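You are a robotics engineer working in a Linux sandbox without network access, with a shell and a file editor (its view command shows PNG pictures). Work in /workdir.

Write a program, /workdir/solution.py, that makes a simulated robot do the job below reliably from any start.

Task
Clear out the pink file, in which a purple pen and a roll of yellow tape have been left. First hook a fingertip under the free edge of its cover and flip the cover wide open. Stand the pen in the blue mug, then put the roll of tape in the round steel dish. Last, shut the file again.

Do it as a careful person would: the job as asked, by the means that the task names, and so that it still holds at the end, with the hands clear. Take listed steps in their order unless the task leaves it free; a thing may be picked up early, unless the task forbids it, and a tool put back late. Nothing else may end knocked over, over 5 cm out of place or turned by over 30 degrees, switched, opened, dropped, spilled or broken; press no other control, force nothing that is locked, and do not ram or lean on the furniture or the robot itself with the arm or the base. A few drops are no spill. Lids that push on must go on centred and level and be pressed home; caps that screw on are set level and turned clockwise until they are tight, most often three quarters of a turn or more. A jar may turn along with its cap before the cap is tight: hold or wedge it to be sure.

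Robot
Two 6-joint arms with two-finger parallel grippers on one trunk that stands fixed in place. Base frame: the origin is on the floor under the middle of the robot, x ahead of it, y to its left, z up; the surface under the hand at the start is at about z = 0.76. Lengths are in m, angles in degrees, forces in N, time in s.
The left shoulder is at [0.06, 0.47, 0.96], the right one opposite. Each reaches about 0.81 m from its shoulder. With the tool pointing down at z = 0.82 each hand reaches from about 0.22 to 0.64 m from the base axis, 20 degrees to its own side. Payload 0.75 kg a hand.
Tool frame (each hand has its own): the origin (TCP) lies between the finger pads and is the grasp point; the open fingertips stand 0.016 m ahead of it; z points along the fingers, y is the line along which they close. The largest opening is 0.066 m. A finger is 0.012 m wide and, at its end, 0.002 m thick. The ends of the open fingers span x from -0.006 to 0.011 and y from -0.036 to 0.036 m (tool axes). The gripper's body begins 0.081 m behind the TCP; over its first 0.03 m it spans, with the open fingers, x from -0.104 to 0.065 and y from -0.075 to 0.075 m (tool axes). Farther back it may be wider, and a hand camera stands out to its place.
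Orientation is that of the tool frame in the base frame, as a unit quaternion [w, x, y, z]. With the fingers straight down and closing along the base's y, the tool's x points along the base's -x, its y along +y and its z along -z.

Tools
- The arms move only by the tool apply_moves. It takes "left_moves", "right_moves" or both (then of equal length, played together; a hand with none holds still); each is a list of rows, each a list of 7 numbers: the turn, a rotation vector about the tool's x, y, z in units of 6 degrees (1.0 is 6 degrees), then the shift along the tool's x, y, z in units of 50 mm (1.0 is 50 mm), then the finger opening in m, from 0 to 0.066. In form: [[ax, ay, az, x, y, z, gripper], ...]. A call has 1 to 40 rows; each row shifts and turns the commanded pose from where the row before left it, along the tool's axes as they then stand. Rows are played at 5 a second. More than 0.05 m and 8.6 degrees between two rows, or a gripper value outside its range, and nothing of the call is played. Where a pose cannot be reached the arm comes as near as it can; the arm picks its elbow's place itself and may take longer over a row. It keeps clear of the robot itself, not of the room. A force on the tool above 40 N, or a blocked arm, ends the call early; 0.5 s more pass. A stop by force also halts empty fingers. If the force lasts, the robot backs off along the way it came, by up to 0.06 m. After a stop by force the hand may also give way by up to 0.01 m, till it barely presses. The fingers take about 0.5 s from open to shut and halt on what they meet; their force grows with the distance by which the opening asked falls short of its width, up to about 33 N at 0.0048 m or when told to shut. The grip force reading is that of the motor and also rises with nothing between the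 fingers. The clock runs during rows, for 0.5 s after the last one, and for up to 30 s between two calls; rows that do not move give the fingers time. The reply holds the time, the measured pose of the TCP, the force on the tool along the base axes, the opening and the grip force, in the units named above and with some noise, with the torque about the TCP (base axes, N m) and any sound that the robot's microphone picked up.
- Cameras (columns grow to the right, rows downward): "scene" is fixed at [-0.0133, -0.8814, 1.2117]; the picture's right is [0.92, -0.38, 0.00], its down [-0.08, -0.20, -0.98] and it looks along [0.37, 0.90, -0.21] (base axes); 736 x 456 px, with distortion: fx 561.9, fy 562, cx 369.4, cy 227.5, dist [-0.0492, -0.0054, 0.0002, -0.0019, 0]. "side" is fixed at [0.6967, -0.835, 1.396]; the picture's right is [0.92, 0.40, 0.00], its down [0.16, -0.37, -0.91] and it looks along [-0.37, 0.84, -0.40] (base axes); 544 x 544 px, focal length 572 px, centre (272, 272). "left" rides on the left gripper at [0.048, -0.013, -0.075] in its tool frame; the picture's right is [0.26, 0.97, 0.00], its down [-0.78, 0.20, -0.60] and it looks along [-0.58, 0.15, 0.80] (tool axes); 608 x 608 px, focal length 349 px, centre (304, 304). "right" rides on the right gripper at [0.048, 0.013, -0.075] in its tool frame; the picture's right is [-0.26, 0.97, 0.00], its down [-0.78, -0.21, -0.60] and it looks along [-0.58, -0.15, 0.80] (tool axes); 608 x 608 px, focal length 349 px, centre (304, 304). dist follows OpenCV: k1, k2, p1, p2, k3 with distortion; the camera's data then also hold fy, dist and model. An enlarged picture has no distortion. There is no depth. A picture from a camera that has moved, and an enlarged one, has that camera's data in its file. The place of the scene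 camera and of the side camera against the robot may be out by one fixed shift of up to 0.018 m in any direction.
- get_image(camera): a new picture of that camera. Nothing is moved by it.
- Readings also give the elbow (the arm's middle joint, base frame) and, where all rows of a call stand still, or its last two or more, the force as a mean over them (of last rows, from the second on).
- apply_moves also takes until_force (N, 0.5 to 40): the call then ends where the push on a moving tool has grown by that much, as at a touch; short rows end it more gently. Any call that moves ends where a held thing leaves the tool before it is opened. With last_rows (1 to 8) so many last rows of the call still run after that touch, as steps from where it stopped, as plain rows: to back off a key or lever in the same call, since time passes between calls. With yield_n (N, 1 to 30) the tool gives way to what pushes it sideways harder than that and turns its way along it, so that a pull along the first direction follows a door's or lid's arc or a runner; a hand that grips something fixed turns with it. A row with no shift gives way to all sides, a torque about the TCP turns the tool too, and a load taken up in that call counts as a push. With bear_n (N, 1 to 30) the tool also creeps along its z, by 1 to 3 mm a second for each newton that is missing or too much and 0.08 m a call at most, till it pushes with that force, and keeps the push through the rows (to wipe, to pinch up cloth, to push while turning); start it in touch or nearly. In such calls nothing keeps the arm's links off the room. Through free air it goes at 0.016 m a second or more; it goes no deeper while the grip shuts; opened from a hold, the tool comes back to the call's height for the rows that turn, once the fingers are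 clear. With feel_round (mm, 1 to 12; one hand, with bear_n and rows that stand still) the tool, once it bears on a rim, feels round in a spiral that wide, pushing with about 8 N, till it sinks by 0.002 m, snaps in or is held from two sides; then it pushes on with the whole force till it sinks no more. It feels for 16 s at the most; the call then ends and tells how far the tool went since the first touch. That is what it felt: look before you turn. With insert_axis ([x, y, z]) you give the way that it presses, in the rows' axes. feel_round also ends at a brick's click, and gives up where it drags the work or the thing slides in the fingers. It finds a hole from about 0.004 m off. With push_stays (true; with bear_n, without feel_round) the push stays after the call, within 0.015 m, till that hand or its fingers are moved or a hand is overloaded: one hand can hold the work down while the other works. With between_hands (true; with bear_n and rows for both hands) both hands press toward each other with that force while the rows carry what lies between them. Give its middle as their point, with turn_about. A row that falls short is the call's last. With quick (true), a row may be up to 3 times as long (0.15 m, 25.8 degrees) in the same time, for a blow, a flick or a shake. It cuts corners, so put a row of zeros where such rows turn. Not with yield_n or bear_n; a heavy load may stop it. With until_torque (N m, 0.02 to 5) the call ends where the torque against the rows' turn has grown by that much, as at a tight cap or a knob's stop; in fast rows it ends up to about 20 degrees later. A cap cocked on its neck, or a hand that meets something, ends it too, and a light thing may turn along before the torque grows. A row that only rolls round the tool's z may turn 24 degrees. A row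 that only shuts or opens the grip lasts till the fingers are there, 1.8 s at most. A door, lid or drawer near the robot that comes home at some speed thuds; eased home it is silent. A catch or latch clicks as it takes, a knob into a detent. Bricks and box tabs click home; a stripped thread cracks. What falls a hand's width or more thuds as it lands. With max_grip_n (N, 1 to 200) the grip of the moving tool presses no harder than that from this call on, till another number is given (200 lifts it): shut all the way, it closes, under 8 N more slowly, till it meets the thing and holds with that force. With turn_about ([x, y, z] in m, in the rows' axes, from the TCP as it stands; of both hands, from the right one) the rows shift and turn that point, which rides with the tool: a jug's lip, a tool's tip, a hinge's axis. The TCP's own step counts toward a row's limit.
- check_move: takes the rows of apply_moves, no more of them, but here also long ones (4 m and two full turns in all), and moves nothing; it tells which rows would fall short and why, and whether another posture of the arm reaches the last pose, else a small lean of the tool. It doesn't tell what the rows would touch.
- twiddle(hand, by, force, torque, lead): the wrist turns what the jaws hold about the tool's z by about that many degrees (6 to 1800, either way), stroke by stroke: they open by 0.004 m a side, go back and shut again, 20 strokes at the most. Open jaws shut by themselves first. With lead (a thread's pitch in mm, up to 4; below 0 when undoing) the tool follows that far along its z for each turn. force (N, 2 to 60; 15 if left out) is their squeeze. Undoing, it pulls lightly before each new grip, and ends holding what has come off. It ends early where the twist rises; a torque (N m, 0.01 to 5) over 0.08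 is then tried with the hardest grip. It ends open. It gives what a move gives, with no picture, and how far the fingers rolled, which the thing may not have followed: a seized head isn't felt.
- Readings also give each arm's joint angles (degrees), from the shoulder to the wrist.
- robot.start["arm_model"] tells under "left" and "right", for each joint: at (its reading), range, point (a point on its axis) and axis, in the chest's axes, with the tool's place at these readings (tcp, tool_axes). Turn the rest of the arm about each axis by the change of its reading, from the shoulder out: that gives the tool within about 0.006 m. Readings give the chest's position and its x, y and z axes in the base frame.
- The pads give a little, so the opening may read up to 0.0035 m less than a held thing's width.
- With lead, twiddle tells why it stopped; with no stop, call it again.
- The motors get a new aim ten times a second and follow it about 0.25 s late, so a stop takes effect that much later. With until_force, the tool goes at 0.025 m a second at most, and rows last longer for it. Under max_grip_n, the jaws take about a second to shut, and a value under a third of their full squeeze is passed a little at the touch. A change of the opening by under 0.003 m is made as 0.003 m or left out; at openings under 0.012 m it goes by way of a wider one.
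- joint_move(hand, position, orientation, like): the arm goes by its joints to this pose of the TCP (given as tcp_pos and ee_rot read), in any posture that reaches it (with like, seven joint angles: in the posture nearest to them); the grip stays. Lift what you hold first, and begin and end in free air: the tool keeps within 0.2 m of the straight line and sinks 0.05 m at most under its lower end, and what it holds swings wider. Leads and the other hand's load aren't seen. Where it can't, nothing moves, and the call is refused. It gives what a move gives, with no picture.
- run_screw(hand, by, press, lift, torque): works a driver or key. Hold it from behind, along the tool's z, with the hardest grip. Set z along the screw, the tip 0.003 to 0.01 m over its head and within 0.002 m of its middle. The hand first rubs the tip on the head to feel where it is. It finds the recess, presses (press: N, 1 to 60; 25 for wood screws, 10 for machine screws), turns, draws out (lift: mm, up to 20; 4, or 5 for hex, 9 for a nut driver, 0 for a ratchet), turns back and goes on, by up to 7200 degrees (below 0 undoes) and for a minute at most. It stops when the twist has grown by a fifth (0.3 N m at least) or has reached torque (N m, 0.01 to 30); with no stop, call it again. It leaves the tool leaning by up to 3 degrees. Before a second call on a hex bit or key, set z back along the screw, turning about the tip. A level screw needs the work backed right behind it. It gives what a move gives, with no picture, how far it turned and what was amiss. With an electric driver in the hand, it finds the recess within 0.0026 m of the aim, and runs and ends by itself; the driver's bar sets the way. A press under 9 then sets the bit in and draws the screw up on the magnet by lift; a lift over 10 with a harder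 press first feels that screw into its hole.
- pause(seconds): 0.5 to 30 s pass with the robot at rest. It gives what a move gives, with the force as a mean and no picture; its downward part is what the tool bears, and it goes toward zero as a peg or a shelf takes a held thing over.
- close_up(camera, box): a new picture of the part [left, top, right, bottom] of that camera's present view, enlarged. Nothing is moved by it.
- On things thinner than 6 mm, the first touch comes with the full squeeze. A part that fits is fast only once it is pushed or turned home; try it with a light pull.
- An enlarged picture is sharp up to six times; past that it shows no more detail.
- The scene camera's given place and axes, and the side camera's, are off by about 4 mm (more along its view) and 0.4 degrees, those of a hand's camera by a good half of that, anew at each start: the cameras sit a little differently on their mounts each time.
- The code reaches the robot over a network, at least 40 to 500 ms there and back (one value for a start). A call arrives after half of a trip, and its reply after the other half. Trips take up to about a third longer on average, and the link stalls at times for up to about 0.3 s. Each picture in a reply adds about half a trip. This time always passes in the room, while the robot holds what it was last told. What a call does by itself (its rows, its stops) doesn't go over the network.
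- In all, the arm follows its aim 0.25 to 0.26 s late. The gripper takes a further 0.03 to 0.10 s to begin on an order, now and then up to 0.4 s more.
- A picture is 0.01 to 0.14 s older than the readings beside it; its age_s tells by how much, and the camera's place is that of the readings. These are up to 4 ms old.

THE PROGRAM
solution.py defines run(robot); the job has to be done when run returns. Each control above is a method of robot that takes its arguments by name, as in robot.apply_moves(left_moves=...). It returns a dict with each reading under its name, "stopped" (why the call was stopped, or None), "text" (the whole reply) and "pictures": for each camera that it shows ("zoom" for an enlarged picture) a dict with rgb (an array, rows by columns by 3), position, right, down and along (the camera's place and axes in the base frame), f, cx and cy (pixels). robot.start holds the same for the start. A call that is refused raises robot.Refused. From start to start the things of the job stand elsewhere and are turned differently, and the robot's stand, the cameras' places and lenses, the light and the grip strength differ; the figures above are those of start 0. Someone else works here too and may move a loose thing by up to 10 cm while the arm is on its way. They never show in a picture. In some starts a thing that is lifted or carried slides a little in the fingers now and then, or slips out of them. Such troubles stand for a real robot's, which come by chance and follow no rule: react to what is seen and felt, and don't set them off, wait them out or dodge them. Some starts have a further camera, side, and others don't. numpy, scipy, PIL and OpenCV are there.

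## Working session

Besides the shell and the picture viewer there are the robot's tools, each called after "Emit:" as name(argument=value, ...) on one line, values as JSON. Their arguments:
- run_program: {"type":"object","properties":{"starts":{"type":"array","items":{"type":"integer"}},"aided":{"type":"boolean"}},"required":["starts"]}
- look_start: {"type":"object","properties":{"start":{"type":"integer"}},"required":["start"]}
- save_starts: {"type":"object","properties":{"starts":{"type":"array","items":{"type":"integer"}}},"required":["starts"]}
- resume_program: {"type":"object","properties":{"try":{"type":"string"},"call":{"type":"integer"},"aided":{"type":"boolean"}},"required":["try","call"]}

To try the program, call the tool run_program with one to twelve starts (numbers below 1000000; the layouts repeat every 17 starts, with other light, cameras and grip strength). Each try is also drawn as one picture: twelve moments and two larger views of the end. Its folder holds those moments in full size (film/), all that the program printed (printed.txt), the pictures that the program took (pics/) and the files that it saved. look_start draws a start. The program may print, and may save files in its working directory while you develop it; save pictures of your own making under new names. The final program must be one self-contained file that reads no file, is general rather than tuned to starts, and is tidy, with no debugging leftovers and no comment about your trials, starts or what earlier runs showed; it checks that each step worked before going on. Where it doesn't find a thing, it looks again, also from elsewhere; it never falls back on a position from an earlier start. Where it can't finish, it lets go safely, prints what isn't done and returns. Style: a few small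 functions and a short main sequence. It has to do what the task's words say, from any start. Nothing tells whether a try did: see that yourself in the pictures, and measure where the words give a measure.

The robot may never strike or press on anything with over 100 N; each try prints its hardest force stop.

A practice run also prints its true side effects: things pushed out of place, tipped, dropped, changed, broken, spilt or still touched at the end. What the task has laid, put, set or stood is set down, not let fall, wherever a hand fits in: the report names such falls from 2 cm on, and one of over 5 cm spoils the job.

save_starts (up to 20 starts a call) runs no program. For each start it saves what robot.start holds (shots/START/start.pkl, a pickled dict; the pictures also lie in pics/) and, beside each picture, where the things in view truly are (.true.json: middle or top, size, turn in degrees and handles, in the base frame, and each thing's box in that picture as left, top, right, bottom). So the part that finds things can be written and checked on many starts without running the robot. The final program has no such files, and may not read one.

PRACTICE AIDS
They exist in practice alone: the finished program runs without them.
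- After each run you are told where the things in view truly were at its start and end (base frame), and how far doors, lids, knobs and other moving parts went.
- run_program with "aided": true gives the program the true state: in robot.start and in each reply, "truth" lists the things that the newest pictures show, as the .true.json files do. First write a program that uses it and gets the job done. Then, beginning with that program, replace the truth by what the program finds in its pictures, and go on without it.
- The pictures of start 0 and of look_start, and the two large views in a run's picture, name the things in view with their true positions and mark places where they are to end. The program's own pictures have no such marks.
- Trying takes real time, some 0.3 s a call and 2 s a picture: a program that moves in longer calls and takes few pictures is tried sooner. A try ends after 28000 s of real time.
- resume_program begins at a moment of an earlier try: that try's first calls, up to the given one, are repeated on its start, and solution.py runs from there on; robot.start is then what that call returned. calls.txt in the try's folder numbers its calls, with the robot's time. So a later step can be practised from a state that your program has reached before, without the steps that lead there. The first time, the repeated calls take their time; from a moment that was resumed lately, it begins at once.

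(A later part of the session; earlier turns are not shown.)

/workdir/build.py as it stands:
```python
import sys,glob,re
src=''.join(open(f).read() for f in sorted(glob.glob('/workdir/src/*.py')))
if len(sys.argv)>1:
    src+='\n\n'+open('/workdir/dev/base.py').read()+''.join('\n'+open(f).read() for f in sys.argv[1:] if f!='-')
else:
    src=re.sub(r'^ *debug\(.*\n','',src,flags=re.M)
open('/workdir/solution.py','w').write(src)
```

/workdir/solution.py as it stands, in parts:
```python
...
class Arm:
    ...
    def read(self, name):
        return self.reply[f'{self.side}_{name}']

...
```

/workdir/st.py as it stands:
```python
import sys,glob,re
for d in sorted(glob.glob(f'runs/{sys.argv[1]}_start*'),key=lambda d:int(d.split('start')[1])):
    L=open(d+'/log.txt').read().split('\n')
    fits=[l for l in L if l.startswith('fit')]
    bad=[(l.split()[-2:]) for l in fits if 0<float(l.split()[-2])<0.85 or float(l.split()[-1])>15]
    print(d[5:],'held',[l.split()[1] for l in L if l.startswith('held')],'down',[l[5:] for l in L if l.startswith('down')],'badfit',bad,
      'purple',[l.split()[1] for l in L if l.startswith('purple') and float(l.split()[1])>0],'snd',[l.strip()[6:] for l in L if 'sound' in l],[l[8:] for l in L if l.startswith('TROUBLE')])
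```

```bash
cd /workdir && python3 build.py - && python3 -c "import ast;ast.parse(open('solution.py').read())" && grep -n PINK solution.py
```

```text
(no output)
```

Emit:
run_program(starts=[264,220,54,202,271,232,261,246,245,272,249,213], aided=true)

```text
start 264: the program ran to its end; ended at 242 s after 128 calls; force stops 0; side effects: none; picture: runs/024_start264/film.png
truly, at the start (base frame, m): file cover middle [0.371, 0.1, 0.807], turned to -14.5 degrees (shut -15.0, open 170.0); insulating tape middle [0.435, 0.005, 0.785], turned -90.0 degrees; parts dish top [0.336, -0.188, 0.774], turned -33.0 degrees; steel parts dish middle [0.336, -0.188, 0.781], turned -33.0 degrees; lever arch file middle [0.37, 0.1, 0.797], turned 180.0 degrees; mug middle [0.462, 0.357, 0.807], turned -89.0 degrees
truly, at the end (base frame, m): file cover middle [0.372, 0.108, 0.807], turned to -14.5 degrees (shut -15.0, open 170.0); pen middle [0.462, 0.383, 0.825], turned -112.0 degrees; insulating tape middle [0.338, -0.182, 0.783], turned -98.0 degrees; parts dish top [0.336, -0.188, 0.774], turned -33.0 degrees; spiral notebook middle [0.31, -0.46, 0.765], turned 6.0 degrees; mug middle [0.462, 0.357, 0.807], turned -89.0 degrees
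truly, parts that move: file cover turns from -15 (shut) to 170 (open) degrees: -14.5 at the start, -14.5 to 170 on the way, -14.5 at the end; left monitor power button slides from 0 (shut) to 2 (open) mm: -0 at the start, -0 to -0 on the way, -0 at the end
All done.

start 220: the program ran to its end; ended at 214 s after 128 calls; force stops 0; side effects: none; picture: runs/024_start220/film.png
truly, at the start (base frame, m): file cover middle [0.371, 0.1, 0.807], turned to -14.5 degrees (shut -15.0, open 170.0); mug blue top [0.368, 0.348, 0.767], turned 0.0 degrees; insulating tape middle [0.435, 0.005, 0.785], turned -90.0 degrees; parts dish top [0.294, -0.188, 0.774], turned -163.0 degrees; mug middle [0.386, 0.348, 0.807], turned 0.0 degrees; spiral notebook middle [0.31, -0.46, 0.765], turned 6.0 degrees; lever arch file middle [0.37, 0.1, 0.797], turned -180.0 degrees
truly, at the end (base frame, m): file cover middle [0.372, 0.102, 0.807], turned to -14.5 degrees (shut -15.0, open 170.0); pen middle [0.371, 0.337, 0.826], turned 56.0 degrees; mug blue top [0.368, 0.348, 0.767], turned 0.0 degrees; insulating tape middle [0.297, -0.185, 0.783], turned -88.0 degrees; parts dish top [0.294, -0.188, 0.774], turned -163.0 degrees; spiral notebook middle [0.31, -0.46, 0.765], turned 6.0 degrees; mug middle [0.386, 0.348, 0.807], turned 0.0 degrees
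truly, parts that move: file cover turns from -15 (shut) to 170 (open) degrees: -14.5 at the start, -14.5 to 170 on the way, -14.5 at the end; left monitor power button slides from 0 (shut) to 2 (open) mm: -0 at the start, -0 to -0 on the way, -0 at the end
All done.

start 54: the program ran to its end; ended at 242 s after 159 calls; force stops 0; side effects: none; picture: runs/024_start54/film.png
truly, at the start (base frame, m): file cover middle [0.371, -0.15, 0.807], turned to -14.5 degrees (shut -15.0, open 170.0); mug blue top [0.422, 0.175, 0.767], turned -48.0 degrees; insulating tape middle [0.435, -0.245, 0.785], turned -90.0 degrees; parts dish top [0.416, -0.427, 0.774], turned 24.0 degrees; lever arch file middle [0.37, -0.15, 0.797], turned -180.0 degrees; standby battery middle [0.53, 0.39, 0.788], turned -87.0 degrees
truly, at the end (base frame, m): file cover middle [0.372, -0.142, 0.807], turned to -14.5 degrees (shut -15.0, open 170.0); pen middle [0.431, 0.171, 0.826], turned -165.0 degrees; mug blue top [0.422, 0.175, 0.767], turned -48.0 degrees; insulating tape middle [0.421, -0.423, 0.783], turned -119.0 degrees; parts dish top [0.416, -0.427, 0.774], turned 24.0 degrees; steel parts dish middle [0.416, -0.427, 0.781], turned 24.0 degrees; spiral notebook middle [0.31, -0.71, 0.765], turned 6.0 degrees
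truly, parts that move: file cover turns from -15 (shut) to 170 (open) degrees: -14.5 at the start, -14.5 to 170 on the way, -14.5 at the end; left monitor power button slides from 0 (shut) to 2 (open) mm: -0 at the start, -0 to -0 on the way, -0 at the end; annunciator reset button slides from 0 (shut) to 4 (open) mm: -0 at the start, -0 to -0 on the way, -0 at the end
Trouble: the pen is not in the hand.
All done.

start 202: the program ran to its end; ended at 219 s after 133 calls; force stops 0; side effects: none; picture: runs/024_start202/film.png
truly, at the start (base frame, m): file cover middle [0.371, 0.15, 0.807], turned to -14.5 degrees (shut -15.0, open 170.0); mug blue top [0.311, 0.387, 0.767], turned 120.0 degrees; insulating tape middle [0.435, 0.055, 0.785], turned -90.0 degrees; parts dish top [0.421, -0.177, 0.774], turned -56.0 degrees; mug middle [0.302, 0.403, 0.807], turned 120.0 degrees; spiral notebook middle [0.31, -0.41, 0.765], turned 6.0 degrees; lever arch file middle [0.37, 0.15, 0.797], turned -180.0 degrees
truly, at the end (base frame, m): file cover middle [0.372, 0.153, 0.807], turned to -14.5 degrees (shut -15.0, open 170.0); pen middle [0.305, 0.382, 0.825], turned 31.0 degrees; mug blue top [0.311, 0.387, 0.767], turned 120.0 degrees; insulating tape middle [0.423, -0.178, 0.783], turned -105.0 degrees; parts dish top [0.421, -0.177, 0.774], turned -56.0 degrees; mug middle [0.302, 0.403, 0.807], turned 120.0 degrees; spiral notebook middle [0.31, -0.41, 0.765], turned 6.0 degrees
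truly, parts that move: file cover turns from -15 (shut) to 170 (open) degrees: -14.5 at the start, -14.5 to 170 on the way, -14.5 at the end; left monitor power button slides from 0 (shut) to 2 (open) mm: -0 at the start, -0 to -0 on the way, -0 at the end
All done.

start 271: the program ran to its end; ended at 224 s after 126 calls; force stops 0; side effects: none; picture: runs/024_start271/film.png
truly, at the start (base frame, m): file cover middle [0.371, 0.1, 0.807], turned to -14.5 degrees (shut -15.0, open 170.0); mug blue top [0.368, 0.348, 0.767], turned 0.0 degrees; insulating tape middle [0.435, 0.005, 0.785], turned -90.0 degrees; parts dish top [0.294, -0.188, 0.774], turned -163.0 degrees; mug middle [0.386, 0.348, 0.807], turned 0.0 degrees; spiral notebook middle [0.31, -0.46, 0.765], turned 6.0 degrees; lever arch file middle [0.37, 0.1, 0.797], turned -180.0 degrees
truly, at the end (base frame, m): file cover middle [0.372, 0.104, 0.807], turned to -14.5 degrees (shut -15.0, open 170.0); pen middle [0.363, 0.341, 0.825], turned 45.0 degrees; insulating tape middle [0.296, -0.184, 0.783], turned -88.0 degrees; parts dish top [0.294, -0.188, 0.774], turned -163.0 degrees; mug middle [0.386, 0.348, 0.807], turned 0.0 degrees; spiral notebook middle [0.31, -0.46, 0.765], turned 6.0 degrees
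truly, parts that move: file cover turns from -15 (shut) to 170 (open) degrees: -14.5 at the start, -14.5 to 170 on the way, -14.5 at the end; left monitor power button slides from 0 (shut) to 2 (open) mm: -0 at the start, -0 to -0 on the way, -0 at the end
All done.

start 232: the program ran to its end; ended at 253 s after 127 calls; force stops 0; side effects: none; picture: runs/024_start232/film.png
truly, at the start (base frame, m): file cover middle [0.371, -0.15, 0.807], turned to -14.5 degrees (shut -15.0, open 170.0); pen middle [0.39, -0.13, 0.781], turned -90.0 degrees; insulating tape middle [0.435, -0.245, 0.785], turned -90.0 degrees; parts dish top [0.308, -0.435, 0.774], turned 59.0 degrees; steel parts dish middle [0.308, -0.435, 0.781], turned 59.0 degrees; lever arch file middle [0.37, -0.15, 0.797], turned 180.0 degrees; standby battery middle [0.53, 0.39, 0.788], turned -87.0 degrees
truly, at the end (base frame, m): file cover middle [0.372, -0.144, 0.807], turned to -14.5 degrees (shut -15.0, open 170.0); pen middle [0.35, 0.106, 0.834], turned 47.0 degrees; insulating tape middle [0.312, -0.434, 0.783], turned -115.0 degrees; parts dish top [0.308, -0.435, 0.774], turned 59.0 degrees; steel parts dish middle [0.308, -0.435, 0.781], turned 59.0 degrees; spiral notebook middle [0.31, -0.71, 0.765], turned 6.0 degrees; standby battery middle [0.53, 0.39, 0.788], turned -87.0 degrees
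truly, parts that move: file cover turns from -15 (shut) to 170 (open) degrees: -14.5 at the start, -14.5 to 170 on the way, -14.5 at the end; left monitor power button slides from 0 (shut) to 2 (open) mm: -0 at the start, -0 to -0 on the way, -0 at the end
All done.

start 261: the program ran to its end; ended at 218 s after 129 calls; force stops 0; side effects: none; picture: runs/024_start261/film.png
truly, at the start (base frame, m): file cover middle [0.371, 0.15, 0.807], turned to -14.5 degrees (shut -15.0, open 170.0); insulating tape middle [0.435, 0.055, 0.785], turned -90.0 degrees; parts dish top [0.412, -0.125, 0.774], turned 0.0 degrees; spiral notebook middle [0.31, -0.41, 0.765], turned 6.0 degrees; lever arch file middle [0.37, 0.15, 0.797], turned -180.0 degrees; mug middle [0.44, 0.451, 0.807], turned -83.0 degrees
truly, at the end (base frame, m): file cover middle [0.372, 0.152, 0.807], turned to -14.5 degrees (shut -15.0, open 170.0); pen middle [0.44, 0.461, 0.826], turned 69.0 degrees; insulating tape middle [0.416, -0.124, 0.783], turned -91.0 degrees; parts dish top [0.412, -0.125, 0.774], turned 0.0 degrees; mug middle [0.44, 0.451, 0.807], turned -83.0 degrees; spiral notebook middle [0.31, -0.41, 0.765], turned 6.0 degrees
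truly, parts that move: file cover turns from -15 (shut) to 170 (open) degrees: -14.5 at the start, -14.5 to 170 on the way, -14.5 at the end; left monitor power button slides from 0 (shut) to 2 (open) mm: -0 at the start, -0 to -0 on the way, -0 at the end; annunciator reset button slides from 0 (shut) to 4 (open) mm: -0 at the start, -0 to -0 on the way, -0 at the end
All done.

start 246: the program ran to its end; ended at 221 s after 128 calls; force stops 0; side effects: none; picture: runs/024_start246/film.png
truly, at the start (base frame, m): file cover middle [0.371, 0.15, 0.807], turned to -14.5 degrees (shut -15.0, open 170.0); mug blue top [0.38, 0.495, 0.767], turned -31.0 degrees; insulating tape middle [0.435, 0.055, 0.785], turned -90.0 degrees; parts dish top [0.338, -0.183, 0.774], turned 78.0 degrees; spiral notebook middle [0.31, -0.41, 0.765], turned 6.0 degrees; lever arch file middle [0.37, 0.15, 0.797], turned -180.0 degrees; mug middle [0.395, 0.486, 0.807], turned -31.0 degrees
truly, at the end (base frame, m): file cover middle [0.374, 0.152, 0.807], turned to -14.5 degrees (shut -15.0, open 170.0); pen middle [0.385, 0.506, 0.826], turned -66.0 degrees; mug blue top [0.38, 0.495, 0.767], turned -31.0 degrees; insulating tape middle [0.343, -0.183, 0.783], turned -57.0 degrees; parts dish top [0.338, -0.183, 0.774], turned 78.0 degrees; mug middle [0.395, 0.486, 0.807], turned -31.0 degrees; spiral notebook middle [0.31, -0.41, 0.765], turned 6.0 degrees
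truly, parts that move: file cover turns from -15 (shut) to 170 (open) degrees: -14.5 at the start, -14.5 to 170 on the way, -14.5 at the end; left monitor power button slides from 0 (shut) to 2 (open) mm: -0 at the start, -0 to -0 on the way, -0 at the end
All done.

start 245: the program ran to its end; ended at 265 s after 133 calls; force stops 0; side effects: none; picture: runs/024_start245/film.png
truly, at the start (base frame, m): file cover middle [0.371, 0.2, 0.807], turned to -14.5 degrees (shut -15.0, open 170.0); mug blue top [0.345, 0.544, 0.767], turned -159.0 degrees; insulating tape middle [0.435, 0.105, 0.785], turned -90.0 degrees; parts dish top [0.355, -0.119, 0.774], turned -1.0 degrees; mug middle [0.328, 0.538, 0.807], turned -159.0 degrees; spiral notebook middle [0.31, -0.36, 0.765], turned 6.0 degrees; monitor middle [0.785, 0.314, 1.014], turned -91.0 degrees; lever arch file middle [0.37, 0.2, 0.797], turned -180.0 degrees
truly, at the end (base frame, m): file cover middle [0.372, 0.204, 0.807], turned to -14.5 degrees (shut -15.0, open 170.0); pen middle [0.326, 0.555, 0.833], turned -21.0 degrees; mug blue top [0.345, 0.544, 0.767], turned -159.0 degrees; insulating tape middle [0.357, -0.121, 0.783], turned -70.0 degrees; parts dish top [0.355, -0.119, 0.774], turned -1.0 degrees; mug middle [0.328, 0.538, 0.807], turned -159.0 degrees; spiral notebook middle [0.31, -0.36, 0.765], turned 6.0 degrees
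truly, parts that move: file cover turns from -15 (shut) to 170 (open) degrees: -14.5 at the start, -14.5 to 170 on the way, -14.5 at the end; left monitor power button slides from 0 (shut) to 2 (open) mm: -0 at the start, -0 to -0 on the way, -0 at the end
All done.

start 272: the program ran to its end; ended at 267 s after 147 calls; force stops 0; side effects: none; picture: runs/024_start272/film.png
truly, at the start (base frame, m): file cover middle [0.371, 0.15, 0.807], turned to -14.5 degrees (shut -15.0, open 170.0); mug blue top [0.394, 0.441, 0.767], turned -90.0 degrees; insulating tape middle [0.435, 0.055, 0.785], turned -90.0 degrees; parts dish top [0.372, -0.147, 0.774], turned -147.0 degrees; spiral notebook middle [0.31, -0.41, 0.765], turned 6.0 degrees; mug middle [0.394, 0.423, 0.807], turned -90.0 degrees; lever arch file middle [0.37, 0.15, 0.797], turned -180.0 degrees
truly, at the end (base frame, m): file cover middle [0.371, 0.152, 0.807], turned to -14.5 degrees (shut -15.0, open 170.0); pen middle [0.39, 0.434, 0.825], turned 85.0 degrees; mug blue top [0.394, 0.441, 0.767], turned -90.0 degrees; insulating tape middle [0.375, -0.145, 0.783], turned -93.0 degrees; parts dish top [0.372, -0.147, 0.774], turned -147.0 degrees; mug middle [0.394, 0.423, 0.807], turned -90.0 degrees; spiral notebook middle [0.31, -0.41, 0.765], turned 6.0 degrees
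truly, parts that move: file cover turns from -15 (shut) to 170 (open) degrees: -14.5 at the start, -14.5 to 170 on the way, -14.5 at the end; left monitor power button slides from 0 (shut) to 2 (open) mm: -0 at the start, -0 to -0 on the way, -0 at the end
Trouble: the pen has shifted.
All done.

start 249: the program ran to its end; ended at 204 s after 130 calls; force stops 0; side effects: none; picture: runs/024_start249/film.png
truly, at the start (base frame, m): file cover middle [0.371, -0.15, 0.807], turned to -14.5 degrees (shut -15.0, open 170.0); pen middle [0.39, -0.13, 0.781], turned -90.0 degrees; insulating tape middle [0.435, -0.245, 0.785], turned -90.0 degrees; parts dish top [0.308, -0.435, 0.774], turned 59.0 degrees; steel parts dish middle [0.308, -0.435, 0.781], turned 59.0 degrees; lever arch file middle [0.37, -0.15, 0.797], turned -180.0 degrees; standby battery middle [0.53, 0.39, 0.788], turned -87.0 degrees
truly, at the end (base frame, m): file cover middle [0.372, -0.145, 0.807], turned to -14.5 degrees (shut -15.0, open 170.0); pen middle [0.36, 0.114, 0.826], turned 25.0 degrees; insulating tape middle [0.31, -0.431, 0.783], turned -114.0 degrees; parts dish top [0.308, -0.435, 0.774], turned 59.0 degrees; steel parts dish middle [0.308, -0.435, 0.781], turned 59.0 degrees; spiral notebook middle [0.31, -0.71, 0.765], turned 6.0 degrees; standby battery middle [0.53, 0.39, 0.788], turned -87.0 degrees
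truly, parts that move: file cover turns from -15 (shut) to 170 (open) degrees: -14.5 at the start, -14.5 to 170 on the way, -14.5 at the end; left monitor power button slides from 0 (shut) to 2 (open) mm: -0 at the start, -0 to -0 on the way, -0 at the end
All done.

start 213: the program ran to its end; ended at 240 s after 129 calls; force stops 0; side effects: none; picture: runs/024_start213/film.png
truly, at the start (base frame, m): file cover middle [0.371, 0.1, 0.807], turned to -14.5 degrees (shut -15.0, open 170.0); insulating tape middle [0.435, 0.005, 0.785], turned -90.0 degrees; parts dish top [0.336, -0.188, 0.774], turned -33.0 degrees; spiral notebook middle [0.31, -0.46, 0.765], turned 6.0 degrees; lever arch file middle [0.37, 0.1, 0.797], turned -180.0 degrees; mug middle [0.462, 0.357, 0.807], turned -89.0 degrees
truly, at the end (base frame, m): file cover middle [0.372, 0.103, 0.807], turned to -14.5 degrees (shut -15.0, open 170.0); pen middle [0.461, 0.367, 0.825], turned 65.0 degrees; insulating tape middle [0.339, -0.185, 0.783], turned -87.0 degrees; parts dish top [0.336, -0.188, 0.774], turned -33.0 degrees; spiral notebook middle [0.31, -0.46, 0.765], turned 6.0 degrees; mug middle [0.462, 0.357, 0.807], turned -89.0 degrees
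truly, parts that move: file cover turns from -15 (shut) to 170 (open) degrees: -14.5 at the start, -14.5 to 170 on the way, -14.5 at the end; left monitor power button slides from 0 (shut) to 2 (open) mm: -0 at the start, -0 to -0 on the way, -0 at the end
All done.
```

```bash
cd /workdir && grep -E 'truth pen|TROUBLE|held|sits|see pen|^grip' runs/024_start54/log.txt | cut -c1-130 | head -n 24; python3 st.py 024 | cut -c1-220 | head -n 40; python3 - <<'EOF'
import glob,numpy as np
for f in sorted(glob.glob('runs/024*/log.txt')):
    B=[(float(l.split()[1]),float(l.split()[2]),np.abs(np.array(l[l.index('[')+1:l.index(']')].split(),float)).max()) for l in open(f) if l.startswith('both')]
    B=np.array(B);w=B[:,1]>B[:,0]
    print(f[5:18],len(B),'second wins',w.sum(),'max diff when both good',B[w&(B[:,0]>.7),2].max(initial=0),'min best',np.sort(B[:,:2].max(1))[:3])
EOF
```

```text
   truth pen [ 392. -123.  781.] -91.0 0 tcp right [ 301.8 -496.  1149.7] t 70.0
see pen [ 395.4 -126.   776. ] -91.64
grip [396.5 -89.9 794.9] -91.64 30.0 [ 53.   59.5  49.4  23.9  51.6 -52.6]
see pen [ 395.2 -128.   776. ] -92.2
grip [396.6 -91.9 794.9] -92.2 30.0 [ 53.1  60.2  48.   23.9  52.4 -52.8]
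see pen [ 396.6 -129.5  776. ] -91.59
grip [397.6 -93.3 794.9] -91.59 30.0 [ 53.2  60.5  47.4  23.5  52.5 -51.9]
sits [0.0, 0.44, 0.56, 0.0]
held 11.1 20.7
   truth pen [399. -57. 790.] -89.0 38 tcp left [399.4 -34.6 913.9] t 98.3
held 1.4 0.1
TROUBLE the pen is not in the hand
   truth pen [392. -56. 780.] -89.0 54 tcp left [398.9 -34.2 913.7] t 100.5
see pen [395.2 -57.5 776. ] -88.98
grip [394.5 -21.4 794.9] -88.98 30.0 [ 49.2  46.9  74.7  30.4  40.7 -62.4]
see pen [396.4 -60.4 776. ] -87.75
grip [395.  -24.4 794.9] -87.75 30.0 [ 49.6  47.   74.3  29.7  40.3 -60.2]
see pen [395.9 -60.  776. ] -88.9
grip [395.2 -23.9 794.9] -88.9 30.0 [ 49.3  47.1  74.   30.2  41.1 -61.6]
sits [0.0, 0.67, 0.56, 0.0]
held 11.1 21.3
   truth pen [391.   5. 899.] -90.0 55 tcp left [394.   35.9 913.5] t 129.9
held 11.1 21.0
   truth pen [ 419.  175. 1023.] -41.0 58 tcp left [ 404.   188.  1050.2] t 132.1
024_start54 held ['11.1', '1.4', '11.1', '11.1', '8.5', '13.8', '13.8', '13.6'] down ['[2.6 0.3 4.6]', '[2.9 3.  4.5]'] badfit [['0.82', '0.84'], ['0.79', '0.7']] purple ['0.11'] snd [] ['the pen is not in the hand']
024_start202 held ['11.1', '11.1', '11.1', '15.8', '15.8', '15.7'] down ['[ 2.3 -1.7  4.9]', '[ 2.7 -1.7  2.6]'] badfit [['0.69', '4.31'], ['0.84', '0.51']] purple ['0.07'] snd [] []
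024_start213 held ['11.1', '11.1', '11.1', '13.6', '13.6', '13.6'] down ['[ 0.4 -1.4  5.4]', '[ 3.4 -0.7  2.3]'] badfit [['0.84', '0.69']] purple ['0.12'] snd [] []
024_start220 held ['11.1', '10.8', '10.8', '13.8', '13.8', '13.8'] down ['[ 1.1 -1.4  4.6]', '[ 2.4 -1.1  3.9]'] badfit [['0.83', '1.38'], ['0.71', '0.12'], ['0.84', '2.27']] purple ['0.1'] snd [] []
024_start232 held ['11.0', '11.0', '10.8', '13.9', '13.9', '13.7'] down ['[-0.3  1.2  2. ]', '[1.5 0.7 3.9]'] badfit [['0.65', '0.17']] purple ['0.07'] snd [] []
024_start245 held ['8.5', '8.5', '8.5', '18.0', '17.9', '17.9'] down ['[ 3.8 -0.   4.8]', '[ 0.  -1.9  1.9]'] badfit [['0.8', '0.38']] purple ['0.06'] snd [] []
024_start246 held ['11.1', '11.1', '11.1', '15.9', '15.1', '15.1'] down ['[ 1.6 -0.8  3.4]', '[1.6 0.9 3.1]'] badfit [] purple ['0.11'] snd [] []
024_start249 held ['11.2', '11.2', '10.6', '13.7', '13.7', '13.7'] down ['[2.1 0.6 2.4]', '[2.2 3.4 4.6]'] badfit [] purple ['0.08'] snd [] []
024_start261 held ['10.9', '10.9', '10.9', '15.8', '13.9', '13.8'] down ['[ 0.4 -0.9  3.5]', '[2.5 0.2 2.8]'] badfit [['0.84', '0.82']] purple ['0.1'] snd [] []
024_start264 held ['10.9', '10.9', '10.7', '14.3', '14.3', '14.3'] down ['[ 1.3 -1.5  4.4]', '[1.5 3.8 8. ]'] badfit [] purple ['0.12'] snd [] []
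024_start271 held ['11.2', '10.9', '10.2', '13.9', '13.9', '13.9'] down ['[ 0.6 -1.2  4.9]', '[ 1.4 -0.6  3.2]'] badfit [['0.63', '1.18']] purple ['0.1'] snd [] []
024_start272 held ['11.0', '11.0', '11.0', '15.8', '14.1', '13.9'] down ['[ 1.  -0.9  3.3]', '[ 2.1 -0.6  4. ]'] badfit [['0.78', '1.11']] purple ['0.12'] snd [] ['the pen has shifted']
024_start202/ 26 second wins 2 max diff when both good 0.9 min best [0.69 0.84 0.87]
024_start213/ 26 second wins 1 max diff when both good 0.1 min best [0.   0.84 0.92]
024_start220/ 26 second wins 6 max diff when both good 0.9 min best [0.   0.71 0.83]
024_start232/ 26 second wins 1 max diff when both good 1.4 min best [0.65 0.88 0.89]
024_start245/ 26 second wins 3 max diff when both good 0.2 min best [0.8  0.9  0.94]
024_start246/ 26 second wins 1 max diff when both good 0.0 min best [0.9  0.93 0.94]
024_start249/ 26 second wins 1 max diff when both good 0.0 min best [0.87 0.87 0.94]
024_start261/ 26 second wins 0 max diff when both good 0.0 min best [0.84 0.91 0.94]
024_start264/ 26 second wins 1 max diff when both good 0.0 min best [0.9  0.93 0.93]
024_start271/ 26 second wins 4 max diff when both good 1.9 min best [0.63 0.9  0.94]
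024_start272/ 30 second wins 1 max diff when both good 0.0 min best [0.78 0.87 0.9 ]
024_start54/l 31 second wins 7 max diff when both good 0.3 min best [0.   0.79 0.82]
```

```bash
cd /workdir && python3 build.py && python3 -m py_compile solution.py && wc -l solution.py && sed -n 1,520p solution.py
```

```text
980 solution.py
"""Open the pink file, stand the pen in the mug, put the tape in the dish and shut the file."""
import contextlib
import itertools

import cv2
import numpy as np
from scipy.spatial.transform import Rotation

UP = np.array([0.0, 0.0, 1.0])
DESK, STAND_TOP, STAND_EDGE = 0.76, 0.833, 0.18
OPEN, HOVER, TRAVEL = 0.066, 0.12, 1.04
FINGER_GREY = np.array([1.04, 1.0, 0.97])

# The file's frame lies on the desk under its middle: x toward the spine, y along the hinge.
HALF_X, HALF_Y, BOARD, PAPER = 0.115, 0.16, 0.0025, 0.016
HINGE = np.array([0.11375, 0.0, 0.07625])
COVER = 0.2345
SHUT, WIDE = -14.5, 170.0

# Sizes of the things; rims and floors are heights over the desk.
PEN_LENGTH, PEN_RADIUS, PEN_HOLD = 0.142, 0.005, 0.107
TAPE_HEIGHT, TAPE_CORE, TAPE_WALL = 0.019, 0.0195, 0.024
MUG_RADIUS, MUG_RIM, MUG_FLOOR = 0.039, 0.095, 0.007
DISH_RADIUS, DISH_RIM, DISH_FLOOR = 0.0755, 0.042, 0.014


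class Failed(Exception):
    """A step did not work."""


class NotSeen(Failed):
    """A thing was looked for in vain."""


class OutOfReach(Failed):
    """A move was not begun, since the arm cannot make it."""


# ---------------------------------------------------------------- geometry

def pose(position=(0, 0, 0), turn=(0, 0, 0)):
    """A 4 x 4 pose from a position and a rotation matrix or rotation vector."""
    matrix = np.eye(4)
    matrix[:3, :3] = turn if np.ndim(turn) == 2 else cv2.Rodrigues(np.array(turn, float))[0]
    matrix[:3, 3] = position
    return matrix


def on_desk(x, y, yaw=0.0):
    return pose([x, y, DESK], [0, 0, yaw])


def carry(frame, points):
    return np.asarray(points) @ frame[:3, :3].T + frame[:3, 3]


def unit(vector):
    return vector / np.linalg.norm(vector, axis=-1, keepdims=True)


def apart(a, b):
    """The level distance between points."""
    return np.linalg.norm((np.asarray(a) - b)[..., :2], axis=-1)


def gap(start, goal):
    """The turn and the shift from one pose to another, in base axes."""
    return np.r_[Rotation.from_matrix(goal[:3, :3] @ start[:3, :3].T).as_rotvec(), goal[:3, 3] - start[:3, 3]]


def nudged(frame, change):
    """The pose turned about its own origin and shifted, both in base axes."""
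    return pose(frame[:3, 3] + change[3:], pose(turn=change[:3])[:3, :3] @ frame[:3, :3])


def raised(frame, height):
    return pose(height * UP) @ frame


def backed(tool, distance):
    return tool @ pose([0, 0, -distance])


def bearing(vector):
    return np.degrees(np.arctan2(vector[1], vector[0]))


def aim(heading, tilt=90):
    """The direction that leans from straight down by tilt toward heading (degrees)."""
    heading, tilt = np.radians([heading, tilt])
    return np.array([np.cos(heading) * np.sin(tilt), np.sin(heading) * np.sin(tilt), -np.cos(tilt)])


def pointing(place, along, across, point=(0, 0, 0)):
    """The pose with its z along, its y nearest to across and its own point at place."""
    x = unit(np.cross(across, along))
    axes = np.column_stack([x, np.cross(along, x), along])
    return pose(place - axes @ point, axes)


def box(*ranges):
    return np.array(list(itertools.product(*ranges)), float)


def finger(width, side, length=0.066):
    """Corners of one finger in the tool frame, from its tip back."""
    cuts = [([-0.0013 - 0.343 * back, 0.0091 + 0.208 * back], [0.091 * back, 0.0001 + 0.41 * back], 0.016 - back)
            for back in (0, length)]
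    return np.vstack([box(xs, side * (width / 2 + np.array(ys)), [z]) for xs, ys, z in cuts])


def hand_points(width):
    """Points on the hand, all but the very ends of its fingers, in the tool frame."""
    return np.vstack([finger(width, side, length)[4:] for side in (-1, 1) for length in (0.009, 0.03, 0.045, 0.06)]
                     + [box([-0.025, 0.025], np.linspace(-0.075, 0.075, 7), [-0.081]),
                        box([0.065], [-0.026, 0.026], [-0.073, -0.098]),
                        box([-0.1], [-0.022, 0.022], [-0.092, -0.12])])


def cover_frame(angle):
    """The cover in the file's frame: it runs from the hinge along -x, its outside faces +z."""
    return pose(HINGE, [0, np.radians(angle), 0])


def file_parts(angle):
    """The file's pink as convex parts, and the paper that hides some of it, in the file's frame."""
    sides = [-HALF_Y, HALF_Y]
    parts = [box([-HALF_X, HALF_X], sides, [0, BOARD]), box([HALF_X - BOARD, HALF_X], sides, [0, 0.075]),
             carry(cover_frame(angle), box([-COVER, 0], sides, [-BOARD / 2, BOARD / 2]))]
    if angle == SHUT:
        return [np.vstack(parts)], []
    return parts, [box([-0.104, 0.1], [-0.151, 0.151], [PAPER - 0.001, PAPER])]

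# ---------------------------------------------------------------- pictures

class View:
    """A picture with its camera's pose, and the part of it that the fingers hide."""

    def __init__(self, picture, gain=1.0):
        balanced = np.where(picture['rgb'] > 250, 255, np.minimum(picture['rgb'] * gain, 255))
        self.rgb = cv2.GaussianBlur(balanced.astype(np.float32), (0, 0), 0.8)
        self.frame = pose(picture['position'], np.column_stack([picture[k] for k in ('right', 'down', 'along')]))
        self.focal = np.array([picture['f'], picture.get('fy', picture['f'])])
        self.centre = np.array([picture['cx'], picture['cy']]) - 0.5
        self.dist = picture.get('dist', np.zeros(5))
        self.hidden = np.zeros(self.rgb.shape[:2], np.float32)

    def project(self, points, frame=None):
        local = carry(np.linalg.inv(self.frame if frame is None else frame), points)
        x, y = np.moveaxis(local[..., :2] / np.maximum(local[..., 2:], 0.005), -1, 0)
        k1, k2, p1, p2, k3 = self.dist
        r2 = np.minimum(x * x + y * y, 1.0)
        scale = 1 + r2 * (k1 + r2 * (k2 + r2 * k3))
        bent = [x * scale + 2 * p1 * x * y + p2 * (r2 + 2 * x * x), y * scale + 2 * p2 * x * y + p1 * (r2 + 2 * y * y)]
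        return np.clip(np.stack(bent, -1) * self.focal + self.centre, -2e4, 2e4)

    def hide(self, points):
        outline = cv2.convexHull(self.project(points).astype(np.int32))
        cv2.fillConvexPoly(self.hidden, outline, 1)
        cv2.polylines(self.hidden, [outline], True, 1, 28)

    def share(self, colour, points):
        """Of those points that are in view, the share that has this colour."""
        pixels = self.project(points)[None]
        seen = sample(self.hidden, pixels, 1) == 0
        return (colour(sample(self.rgb, pixels)) & seen).sum() / max(seen.sum(), 1)


def sample(image, pixels, outside=0):
    return cv2.remap(image.astype(np.float32), pixels.astype(np.float32), None, cv2.INTER_LINEAR, borderValue=outside)


def is_pink(rgb):
    r, g, b = np.moveaxis(rgb, -1, 0)
    return ((r + b) / 2 > 1.09 * g + 5) & (r > 1.06 * g) & (b > 0.93 * g) & (g > 0.45 * np.maximum(r, b)) & (r > 50)


def may_be_pink(rgb):
    """Pink, also where a sheen or overexposure has washed the colour out."""
    r, g, b = np.moveaxis(rgb, -1, 0)
    return is_pink(rgb) | (np.minimum(r, b) > np.maximum(1.03 * g, 120)) | (rgb.min(-1) > 210)


def is_purple(rgb):
    r, g, b = np.moveaxis(rgb, -1, 0)
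    return (r > 1.07 * g) & (b > 1.22 * g + 3) & (b > 1.03 * r)


def is_yellow(rgb):
    r, g, b = np.moveaxis(rgb, -1, 0)
    return (g > 1.7 * b + 10) & (r > 0.88 * g) & (r < 1.6 * g)


def is_blue(rgb):
    r, g, b = np.moveaxis(rgb, -1, 0)
    return (b > 1.35 * g + 5) & (r < 0.9 * g)


def outline_points(view, frame, parts, screens):
    """Points on the silhouette of the convex parts that no screen hides, with its normals in the picture."""
    corners = [view.project(part, frame).astype(np.float32) for part in parts + screens]
    points, normals = [], []
    for part, flat in zip(parts, corners):
        ring = cv2.convexHull(flat, returnPoints=False).ravel()
        others = [cv2.convexHull(other) for other in corners if other is not flat]
        spacing = np.ptp(part, axis=0).max() / 70 + 0.0005
        for a, b in zip(ring, np.roll(ring, -1)):
            line = np.linspace(part[a], part[b], int(np.linalg.norm(part[b] - part[a]) / spacing) + 2)[1:-1]
            for point, pixel in zip(line, view.project(line, frame)):
                normal = unit((flat[b] - flat[a])[::-1] * [1, -1])
                if all(cv2.pointPolygonTest(other, tuple(pixel), True) < -2 for other in others):
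                    points.append(point)
                    normals.append(normal)
    return np.array(points), np.array(normals)


def edge_offsets(view, mask, pixels, normals, reach):
    """How far along each normal the mask ends (nan where it does not), and which points are in view."""
    steps = np.arange(-reach - 4, reach + 5.0)
    scans = pixels[:, None] + steps[:, None] * normals[:, None]
    inside, hidden = sample(mask, scans) > 0.5, sample(view.hidden, scans, 1) > 0
    bright = sample(view.rgb, scans).sum(-1)
    offsets = np.full(len(pixels), np.nan)
    for i in np.flatnonzero(inside.any(1)):
        last = np.flatnonzero(inside[i])[-1]
        if 3 <= last < len(steps) - 4 and not hidden[i, last - 3:last + 5].any():
            slope = np.diff(bright[i, last - 2:last + 4]) ** 2 + 1e-6
            offsets[i] = steps[last] + slope @ np.arange(-1.5, 3) / slope.sum()
    return offsets, ~hidden[:, reach + 4]


def fit_outline(view, mask, frame, parts, screens, spread, reaches=(90, 60, 35, 20, 10, 5, 3)):
    """Fits the camera's pose against the parts so that their outline lies on the mask's, starting from frame.

    Gives the change of that pose, its information matrix and the share of the outline that agrees.
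    """
    change, prior = np.zeros(6), np.linalg.inv(spread)
    for reach in reaches:
        points, normals = outline_points(view, nudged(frame, change), parts, screens)
        if len(points) < 25:
            return change, np.zeros((6, 6)), 0.0
        pixels = view.project(points, nudged(frame, change))
        offsets, seen = edge_offsets(view, mask, pixels, normals, reach)
        found = ~np.isnan(offsets)
        if found.sum() < 25:
            return change, np.zeros((6, 6)), 0.0
        points, normals, edges = points[found], normals[found], (pixels + offsets[:, None] * normals)[found]
        for _ in range(4):
            trials = [nudged(frame, change + step) for step in np.vstack([np.zeros(6), 1e-5 * np.eye(6)])]
            miss = np.array([((edges - view.project(points, trial)) * normals).sum(1) for trial in trials])
            slope = (miss[0] - miss[1:]) / 1e-5
            weighted = slope / ((reach / 4) ** 2 + miss[0] ** 2)
            change = change + np.linalg.solve(weighted @ slope.T + prior, weighted @ miss[0] - prior @ change)
    return change, weighted @ slope.T, (np.abs(offsets) < 2).sum() / seen.sum()


# ---------------------------------------------------------------- finding things

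PITCH = 0.001
GRID = np.stack(np.meshgrid(np.arange(0.16, 0.72, PITCH), np.arange(-0.85, 0.85, PITCH), [0], indexing='ij'), -1)[:, :, 0]


def top_view(view, image, height):
    """The image laid onto the level plane at this height; nan where the camera does not see that plane."""
    return sample(np.where(view.hidden > 0, np.nan, image), view.project(GRID + height * UP), np.nan)


def find_ring(view, image, height, radius, allowed=True):
    """The middle of the level circle along which the image falls off outward, or None."""
    flat = cv2.GaussianBlur(top_view(view, image, height), (7, 7), 1.5)
    slopes = np.array(np.gradient(flat))
    seen = np.isfinite(slopes).all(0)
    slopes = np.where(seen, slopes / np.sqrt((slopes ** 2).sum(0) + 0.04 ** 2), 0)
    size = int(radius / PITCH) + 4
    spokes = np.mgrid[-size:size + 1, -size:size + 1] * PITCH
    ring = np.exp(-((np.hypot(*spokes) - radius) / 0.0015) ** 2)
    ring /= ring.sum()

    def around(values, kernel):
        return cv2.filter2D(values.astype(np.float32), -1, kernel, borderType=cv2.BORDER_CONSTANT)

    scores = -sum(around(slope, ring * spoke / radius) for slope, spoke in zip(slopes, spokes))
    scores = allowed * scores / np.maximum(around(seen, ring), 0.55)
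    best = np.unravel_index(scores.argmax(), scores.shape)
    return GRID[best] + height * UP if scores[best] > 0.6 else None


def paleness(view):
    return np.log(view.rgb.min(-1) + 25)


def find_mug(view):
    """The middle of the mug's rim."""
    blue = top_view(view, is_blue(view.rgb), DESK + MUG_RIM) > 0.5
    return find_ring(view, paleness(view), DESK + MUG_RIM, MUG_RADIUS, cv2.blur(np.float32(blue), (120, 120)) > 0.005)


def find_dish(view):
    """The middle of the dish's rim."""
    return find_ring(view, paleness(view), DESK + DISH_RIM, DISH_RADIUS)


def find_tape(view, ground):
    """The tape's pose, under its middle, if it lies flat at this height."""
    top = find_ring(view, ~is_yellow(view.rgb), ground + TAPE_HEIGHT, TAPE_CORE)
    return None if top is None else pose(top - TAPE_HEIGHT * UP)


def find_pen(view, ground):
    """The pen's pose, under its middle and with x toward its point, if it lies flat at this height."""
    height = ground + PEN_RADIUS
    purple = np.uint8(top_view(view, is_purple(view.rgb), height) > 0.5)
    _, labels, stats, _ = cv2.connectedComponentsWithStats(cv2.dilate(purple, np.ones((9, 9))))
    for label in 1 + np.argsort(-stats[1:, cv2.CC_STAT_AREA])[:3]:
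        points = GRID[(labels == label) & (purple > 0)]
        if len(points) < 150:
            continue
        corners = cv2.boxPoints(cv2.minAreaRect(np.float32(points[:, :2] * 1000))) / 1000
        short, long = sorted(np.diff(corners[:3], axis=0), key=np.linalg.norm)
        if np.linalg.norm(short) < 0.018 and 0.072 < np.linalg.norm(long) < 0.096:
            ways = [pose([*corners.mean(0), height], np.radians(bearing(long) + turn) * UP) for turn in (0, 180)]
            return max(ways, key=lambda way: stands_out(view, way)) @ pose([0.02, 0, -PEN_RADIUS])
    return None


def stands_out(view, barrel):
    """How much the strip beyond this end of the pen's barrel differs from its flanks: the grip lies there."""
    strips = carry(barrel, box([0], [-0.012, 0, 0.012], [0])[:, None] + box(np.arange(0.055, 0.088, 0.002), [0], [0]))
    left, middle, right = sample(np.where(view.hidden > 0, np.nan, paleness(view)), view.project(strips), np.nan)
    return np.nan_to_num(np.minimum(abs(middle - left), abs(middle - right)), nan=0.1).mean()


def find_file(view, angle):
    """The place (x, y, yaw) on the whole desk that best matches the pink of the cover and the paper's white, or None."""
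    across, cover = np.linspace(-0.15, 0.15, 9), cover_frame(angle)
    pink, level = may_be_pink(view.rgb), view.rgb.min(-1)
    pale = ~is_pink(view.rgb) & (level > 0.7 * np.median(level[pink])) if pink.any() else pink
    cues = [(carry(cover, box(np.linspace(-0.225, -0.01, 7), across, [0])), 1.3 * pink - 1),
            (carry(cover, box(np.linspace(-COVER, 0, 9), [-0.18, 0.18], [0])), -0.5 * pink),
            (carry(cover, box([-COVER - 0.02, 0.02 if angle == SHUT else -COVER - 0.03], across, [0])), -0.5 * pink)]
    if angle == WIDE:
        cues.append((box(np.linspace(-0.095, 0.08, 6), 0.92 * across, [PAPER]), 1.3 * pale - 1))
    places = box(np.arange(0.25, 0.55, 0.012), np.arange(-0.4, 0.45, 0.015), np.radians(np.arange(-30, 31, 7.5)))
    scores = 0
    for points, worth in cues:
        turned = {yaw: carry(on_desk(0, 0, yaw), points) for yaw in np.unique(places[:, 2])}
        pixels = view.project(np.array([turned[yaw] + [x, y, 0] for x, y, yaw in places]))
        scores = scores + sample(worth * (1 - view.hidden), pixels).mean(1)
    return places[scores.argmax()] if scores.max() > 0.02 else None


# ---------------------------------------------------------------- arms

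class Arm:
    """One arm. It takes and gives true tool poses: the joints' offsets and friction are made up for."""

    JOINTS = [0, 1, 3, 4, 5, 6]

    def __init__(self, robot, side):
        self.robot, self.side, self.reply = robot, side, robot.start
        self.sign = 1 if side == 'left' else -1
        model = {key: np.array(value) for key, value in robot.start['arm_model'][side].items()}
        chest = pose(robot.start['chest position'], np.transpose(robot.start['chest axes']))
        self.axes = unit(model['axis'][self.JOINTS]) @ chest[:3, :3].T
        self.points = carry(chest, model['point'][self.JOINTS])
        self.rest = np.radians(model['at'][self.JOINTS])
        self.limits = np.radians(model['range'][self.JOINTS] + [2, -2]).T
        self.limits[0, 4] = np.radians(8)
        self.tool = chest @ pose(model['tcp'], Rotation.from_matrix(model['tool_axes'].T).as_matrix())
        self.mount = np.linalg.inv(self.read_pose()) @ View(robot.start['pictures'][side]).frame
        self.offsets = np.zeros(6)
        self.command, self.aimed, self.way = self.read_pose(), self.read_joints(), np.ones(6)
        self.opening, self.load, self.taken_at = OPEN, None, None
        self.gain = np.ones(3)
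        self.balance_colours(robot.start['pictures'][side])

    def read(self, name):
        return self.reply[f'{self.side}_{name}']

    def read_pose(self):
        return pose(self.read('tcp_pos'), Rotation.from_quat(np.roll(self.read('ee_rot'), -1)).as_matrix())

    def read_joints(self):
        return np.radians(self.read('joint angles'))[self.JOINTS]

    def chain(self, joints):
        """The tool's pose at these joint angles, and its Jacobian."""
        frame, axes, points = np.eye(4), [], []
        for axis, point, angle in zip(self.axes, self.points, joints - self.rest):
            axes.append(frame[:3, :3] @ axis)
            points.append(carry(frame, point))
            frame = frame @ pose(point, axis * angle) @ pose(-point)
        frame = frame @ self.tool
        return frame, np.hstack([axes, np.cross(axes, frame[:3, 3] - points)]).T

    def where(self, offsets=None):
        return self.chain(self.read_joints() + (self.offsets if offsets is None else offsets))[0]

    def heading(self, point):
        return bearing(point - self.points[0])

    def solve(self, goal, joints=None):
        """The joint readings at which the tool truly has this pose; None if it is out of reach."""
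        if joints is None:
            waist = self.heading(carry(goal, [0, 0, -0.2])) * self.axes[0, 2]
            seeds = np.radians(box([waist], [10], [90], [0, 90, -90], [60], [0, 120, -120]))
            return next((found for found in (self.solve(goal, seed) for seed in seeds) if found is not None), None)
        scale = np.array([0.2, 0.2, 0.2, 1, 1, 1])
        for _ in range(60):
            frame, slope = self.chain(joints + self.offsets)
            miss, slope = gap(frame, goal) * scale, slope * scale[:, None]
            if np.linalg.norm(miss) < 1e-4:
                return joints
            step = slope.T @ np.linalg.solve(slope @ slope.T + 2e-5 * np.eye(6), miss)
            joints = np.clip(joints + step * min(1, 0.4 / np.abs(step).max()), *self.limits)
        return None

    def reaches(self, goal):
        """Whether the arm gets to this pose with its elbow still well bent."""
        joints = self.solve(goal)
        return joints is not None and joints[2] > 0.7

    def lead(self, joints):
        """The pose to command so that shoulder and elbow, which trail by friction, stop at these readings."""
        moved = np.abs(joints - self.aimed) > 0.002
        self.way[moved], self.aimed[moved] = np.sign(joints - self.aimed)[moved], joints[moved]
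        lever = apart(carry(self.chain(joints)[0], [0, 0, -0.2]), self.points[0])
        shoulder = 0.39 - 1.24 * lever if self.way[1] > 0 else -0.22 - 5.3 * lever
        elbow = 0.1 if self.way[2] > 0 else -0.85
        return joints + np.radians([0, shoulder, elbow, 0, 0, 0])

    def sweep(self, goal):
        """Goes to a pose by turning the joints evenly, with the shoulder keeping the tool from sinking."""
        end = self.solve(goal)
        if end is None:
            raise OutOfReach(f'the {self.side} arm cannot reach that far')
        path = np.linspace(self.aimed, end, int(np.abs(end - self.aimed).max() / 0.12) + 2)
        heights = np.linspace(self.chain(self.aimed + self.offsets)[0][2, 3], goal[2, 3], len(path))
        for joints, height in zip(path, heights):
            tool, slope = self.chain(joints + self.offsets)
            joints[1] += max(height - tool[2, 3], 0) / slope[5, 1]
        self.play([(self.chain(self.lead(joints))[0], self.opening) for joints in path[1:]])

    def move(self, *goals, speed=0.15, openings=None):
        """Goes through the poses on straight lines."""
        joints, steps = self.aimed.copy(), []
        start = self.chain(joints + self.offsets)[0]
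        for goal, opening in zip(goals, [self.opening] * len(goals) if openings is None else openings):
            change = gap(start, goal)
            count = int(np.linalg.norm(change * [0.2, 0.2, 0.2, 1, 1, 1]) * 5 / speed) + 1
            for share in np.arange(1, count + 1) / count:
                before, joints = joints, self.solve(nudged(start, change * share), joints)
                if joints is None or np.abs(joints - before).max() > 0.8:
                    raise OutOfReach(f'the {self.side} arm cannot follow its path')
                steps.append((joints, opening))
            start = goal
        self.play([(self.chain(self.lead(joints))[0], opening) for joints, opening in steps])

    def above(self, goal):
        """The pose raised to the height of travel, or as near to that as the arm gets."""
        poses = [raised(goal, max(TRAVEL - goal[2, 3], 0) * share) for share in (1, 0.75, 0.5, 0.25)]
        return next((high for high in poses if self.solve(high) is not None), goal)

    def go(self, goal):
        """Goes to a pose over the desk: straight where the joints allow that, else by a high swing."""
        try:
            self.move(goal, speed=0.2)
        except OutOfReach:
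            self.move(self.above(self.where()))
            self.sweep(self.above(goal))
            self.move(goal)

    def settle(self, goal, within=0.0015):
        """Goes to a pose and corrects what the readings show to be missing."""
        self.move(goal, speed=0.08)
        miss = np.zeros(6)
        for _ in range(3):
            rest = gap(self.where(), goal)
            if np.abs(rest[3:]).max() < within:
                break
            miss[3:] = np.clip(miss[3:] + rest[3:], -0.012, 0.012)
            self.move(nudged(goal, miss))

    def play(self, steps, **options):
        rows = []
        for command, self.opening in steps:
            change = gap(self.command, command)
            count = int(max(np.linalg.norm(change[:3]) / 0.14, np.linalg.norm(change[3:]) / 0.048)) + 1
            for _ in range(count):
                turn, shift = change.reshape(2, 3) @ self.command[:3, :3] / count
                rows.append(np.r_[np.degrees(turn) / 6, shift / 0.05, self.opening].tolist())
                self.command = nudged(self.command, change / count)
        for first in range(0, len(rows), 40):
            self.reply = self.robot.apply_moves(**{f'{self.side}_moves': rows[first:first + 40]}, **options)
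            self.check_stop()

    def check_stop(self):
        if self.reply['stopped']:
            self.command, self.aimed = self.read_pose(), self.read_joints()
            raise Failed(f'the {self.side} arm was stopped: {self.reply["stopped"]}')

    def grip(self, opening, **options):
        self.play([(self.command, opening)] * 3, **options)
        return self.read('width')

    def view(self, picture, masked=True):
        view, tool = View(picture, self.gain), self.where()
        view.frame = tool @ self.mount
        for part in (finger(self.read('width'), -1), finger(self.read('width'), 1), self.load):
            if masked and part is not None:
                view.hide(carry(tool, part))
        return view

    def look(self, masked=True):
        return self.view(self.robot.get_image(camera=self.side)['pictures'][self.side], masked)

    def balance_colours(self, picture):
        """Measures the colour cast of camera and light on the grey fingers."""
        view = self.view(picture)
        shades = view.rgb[view.hidden > 0]
```

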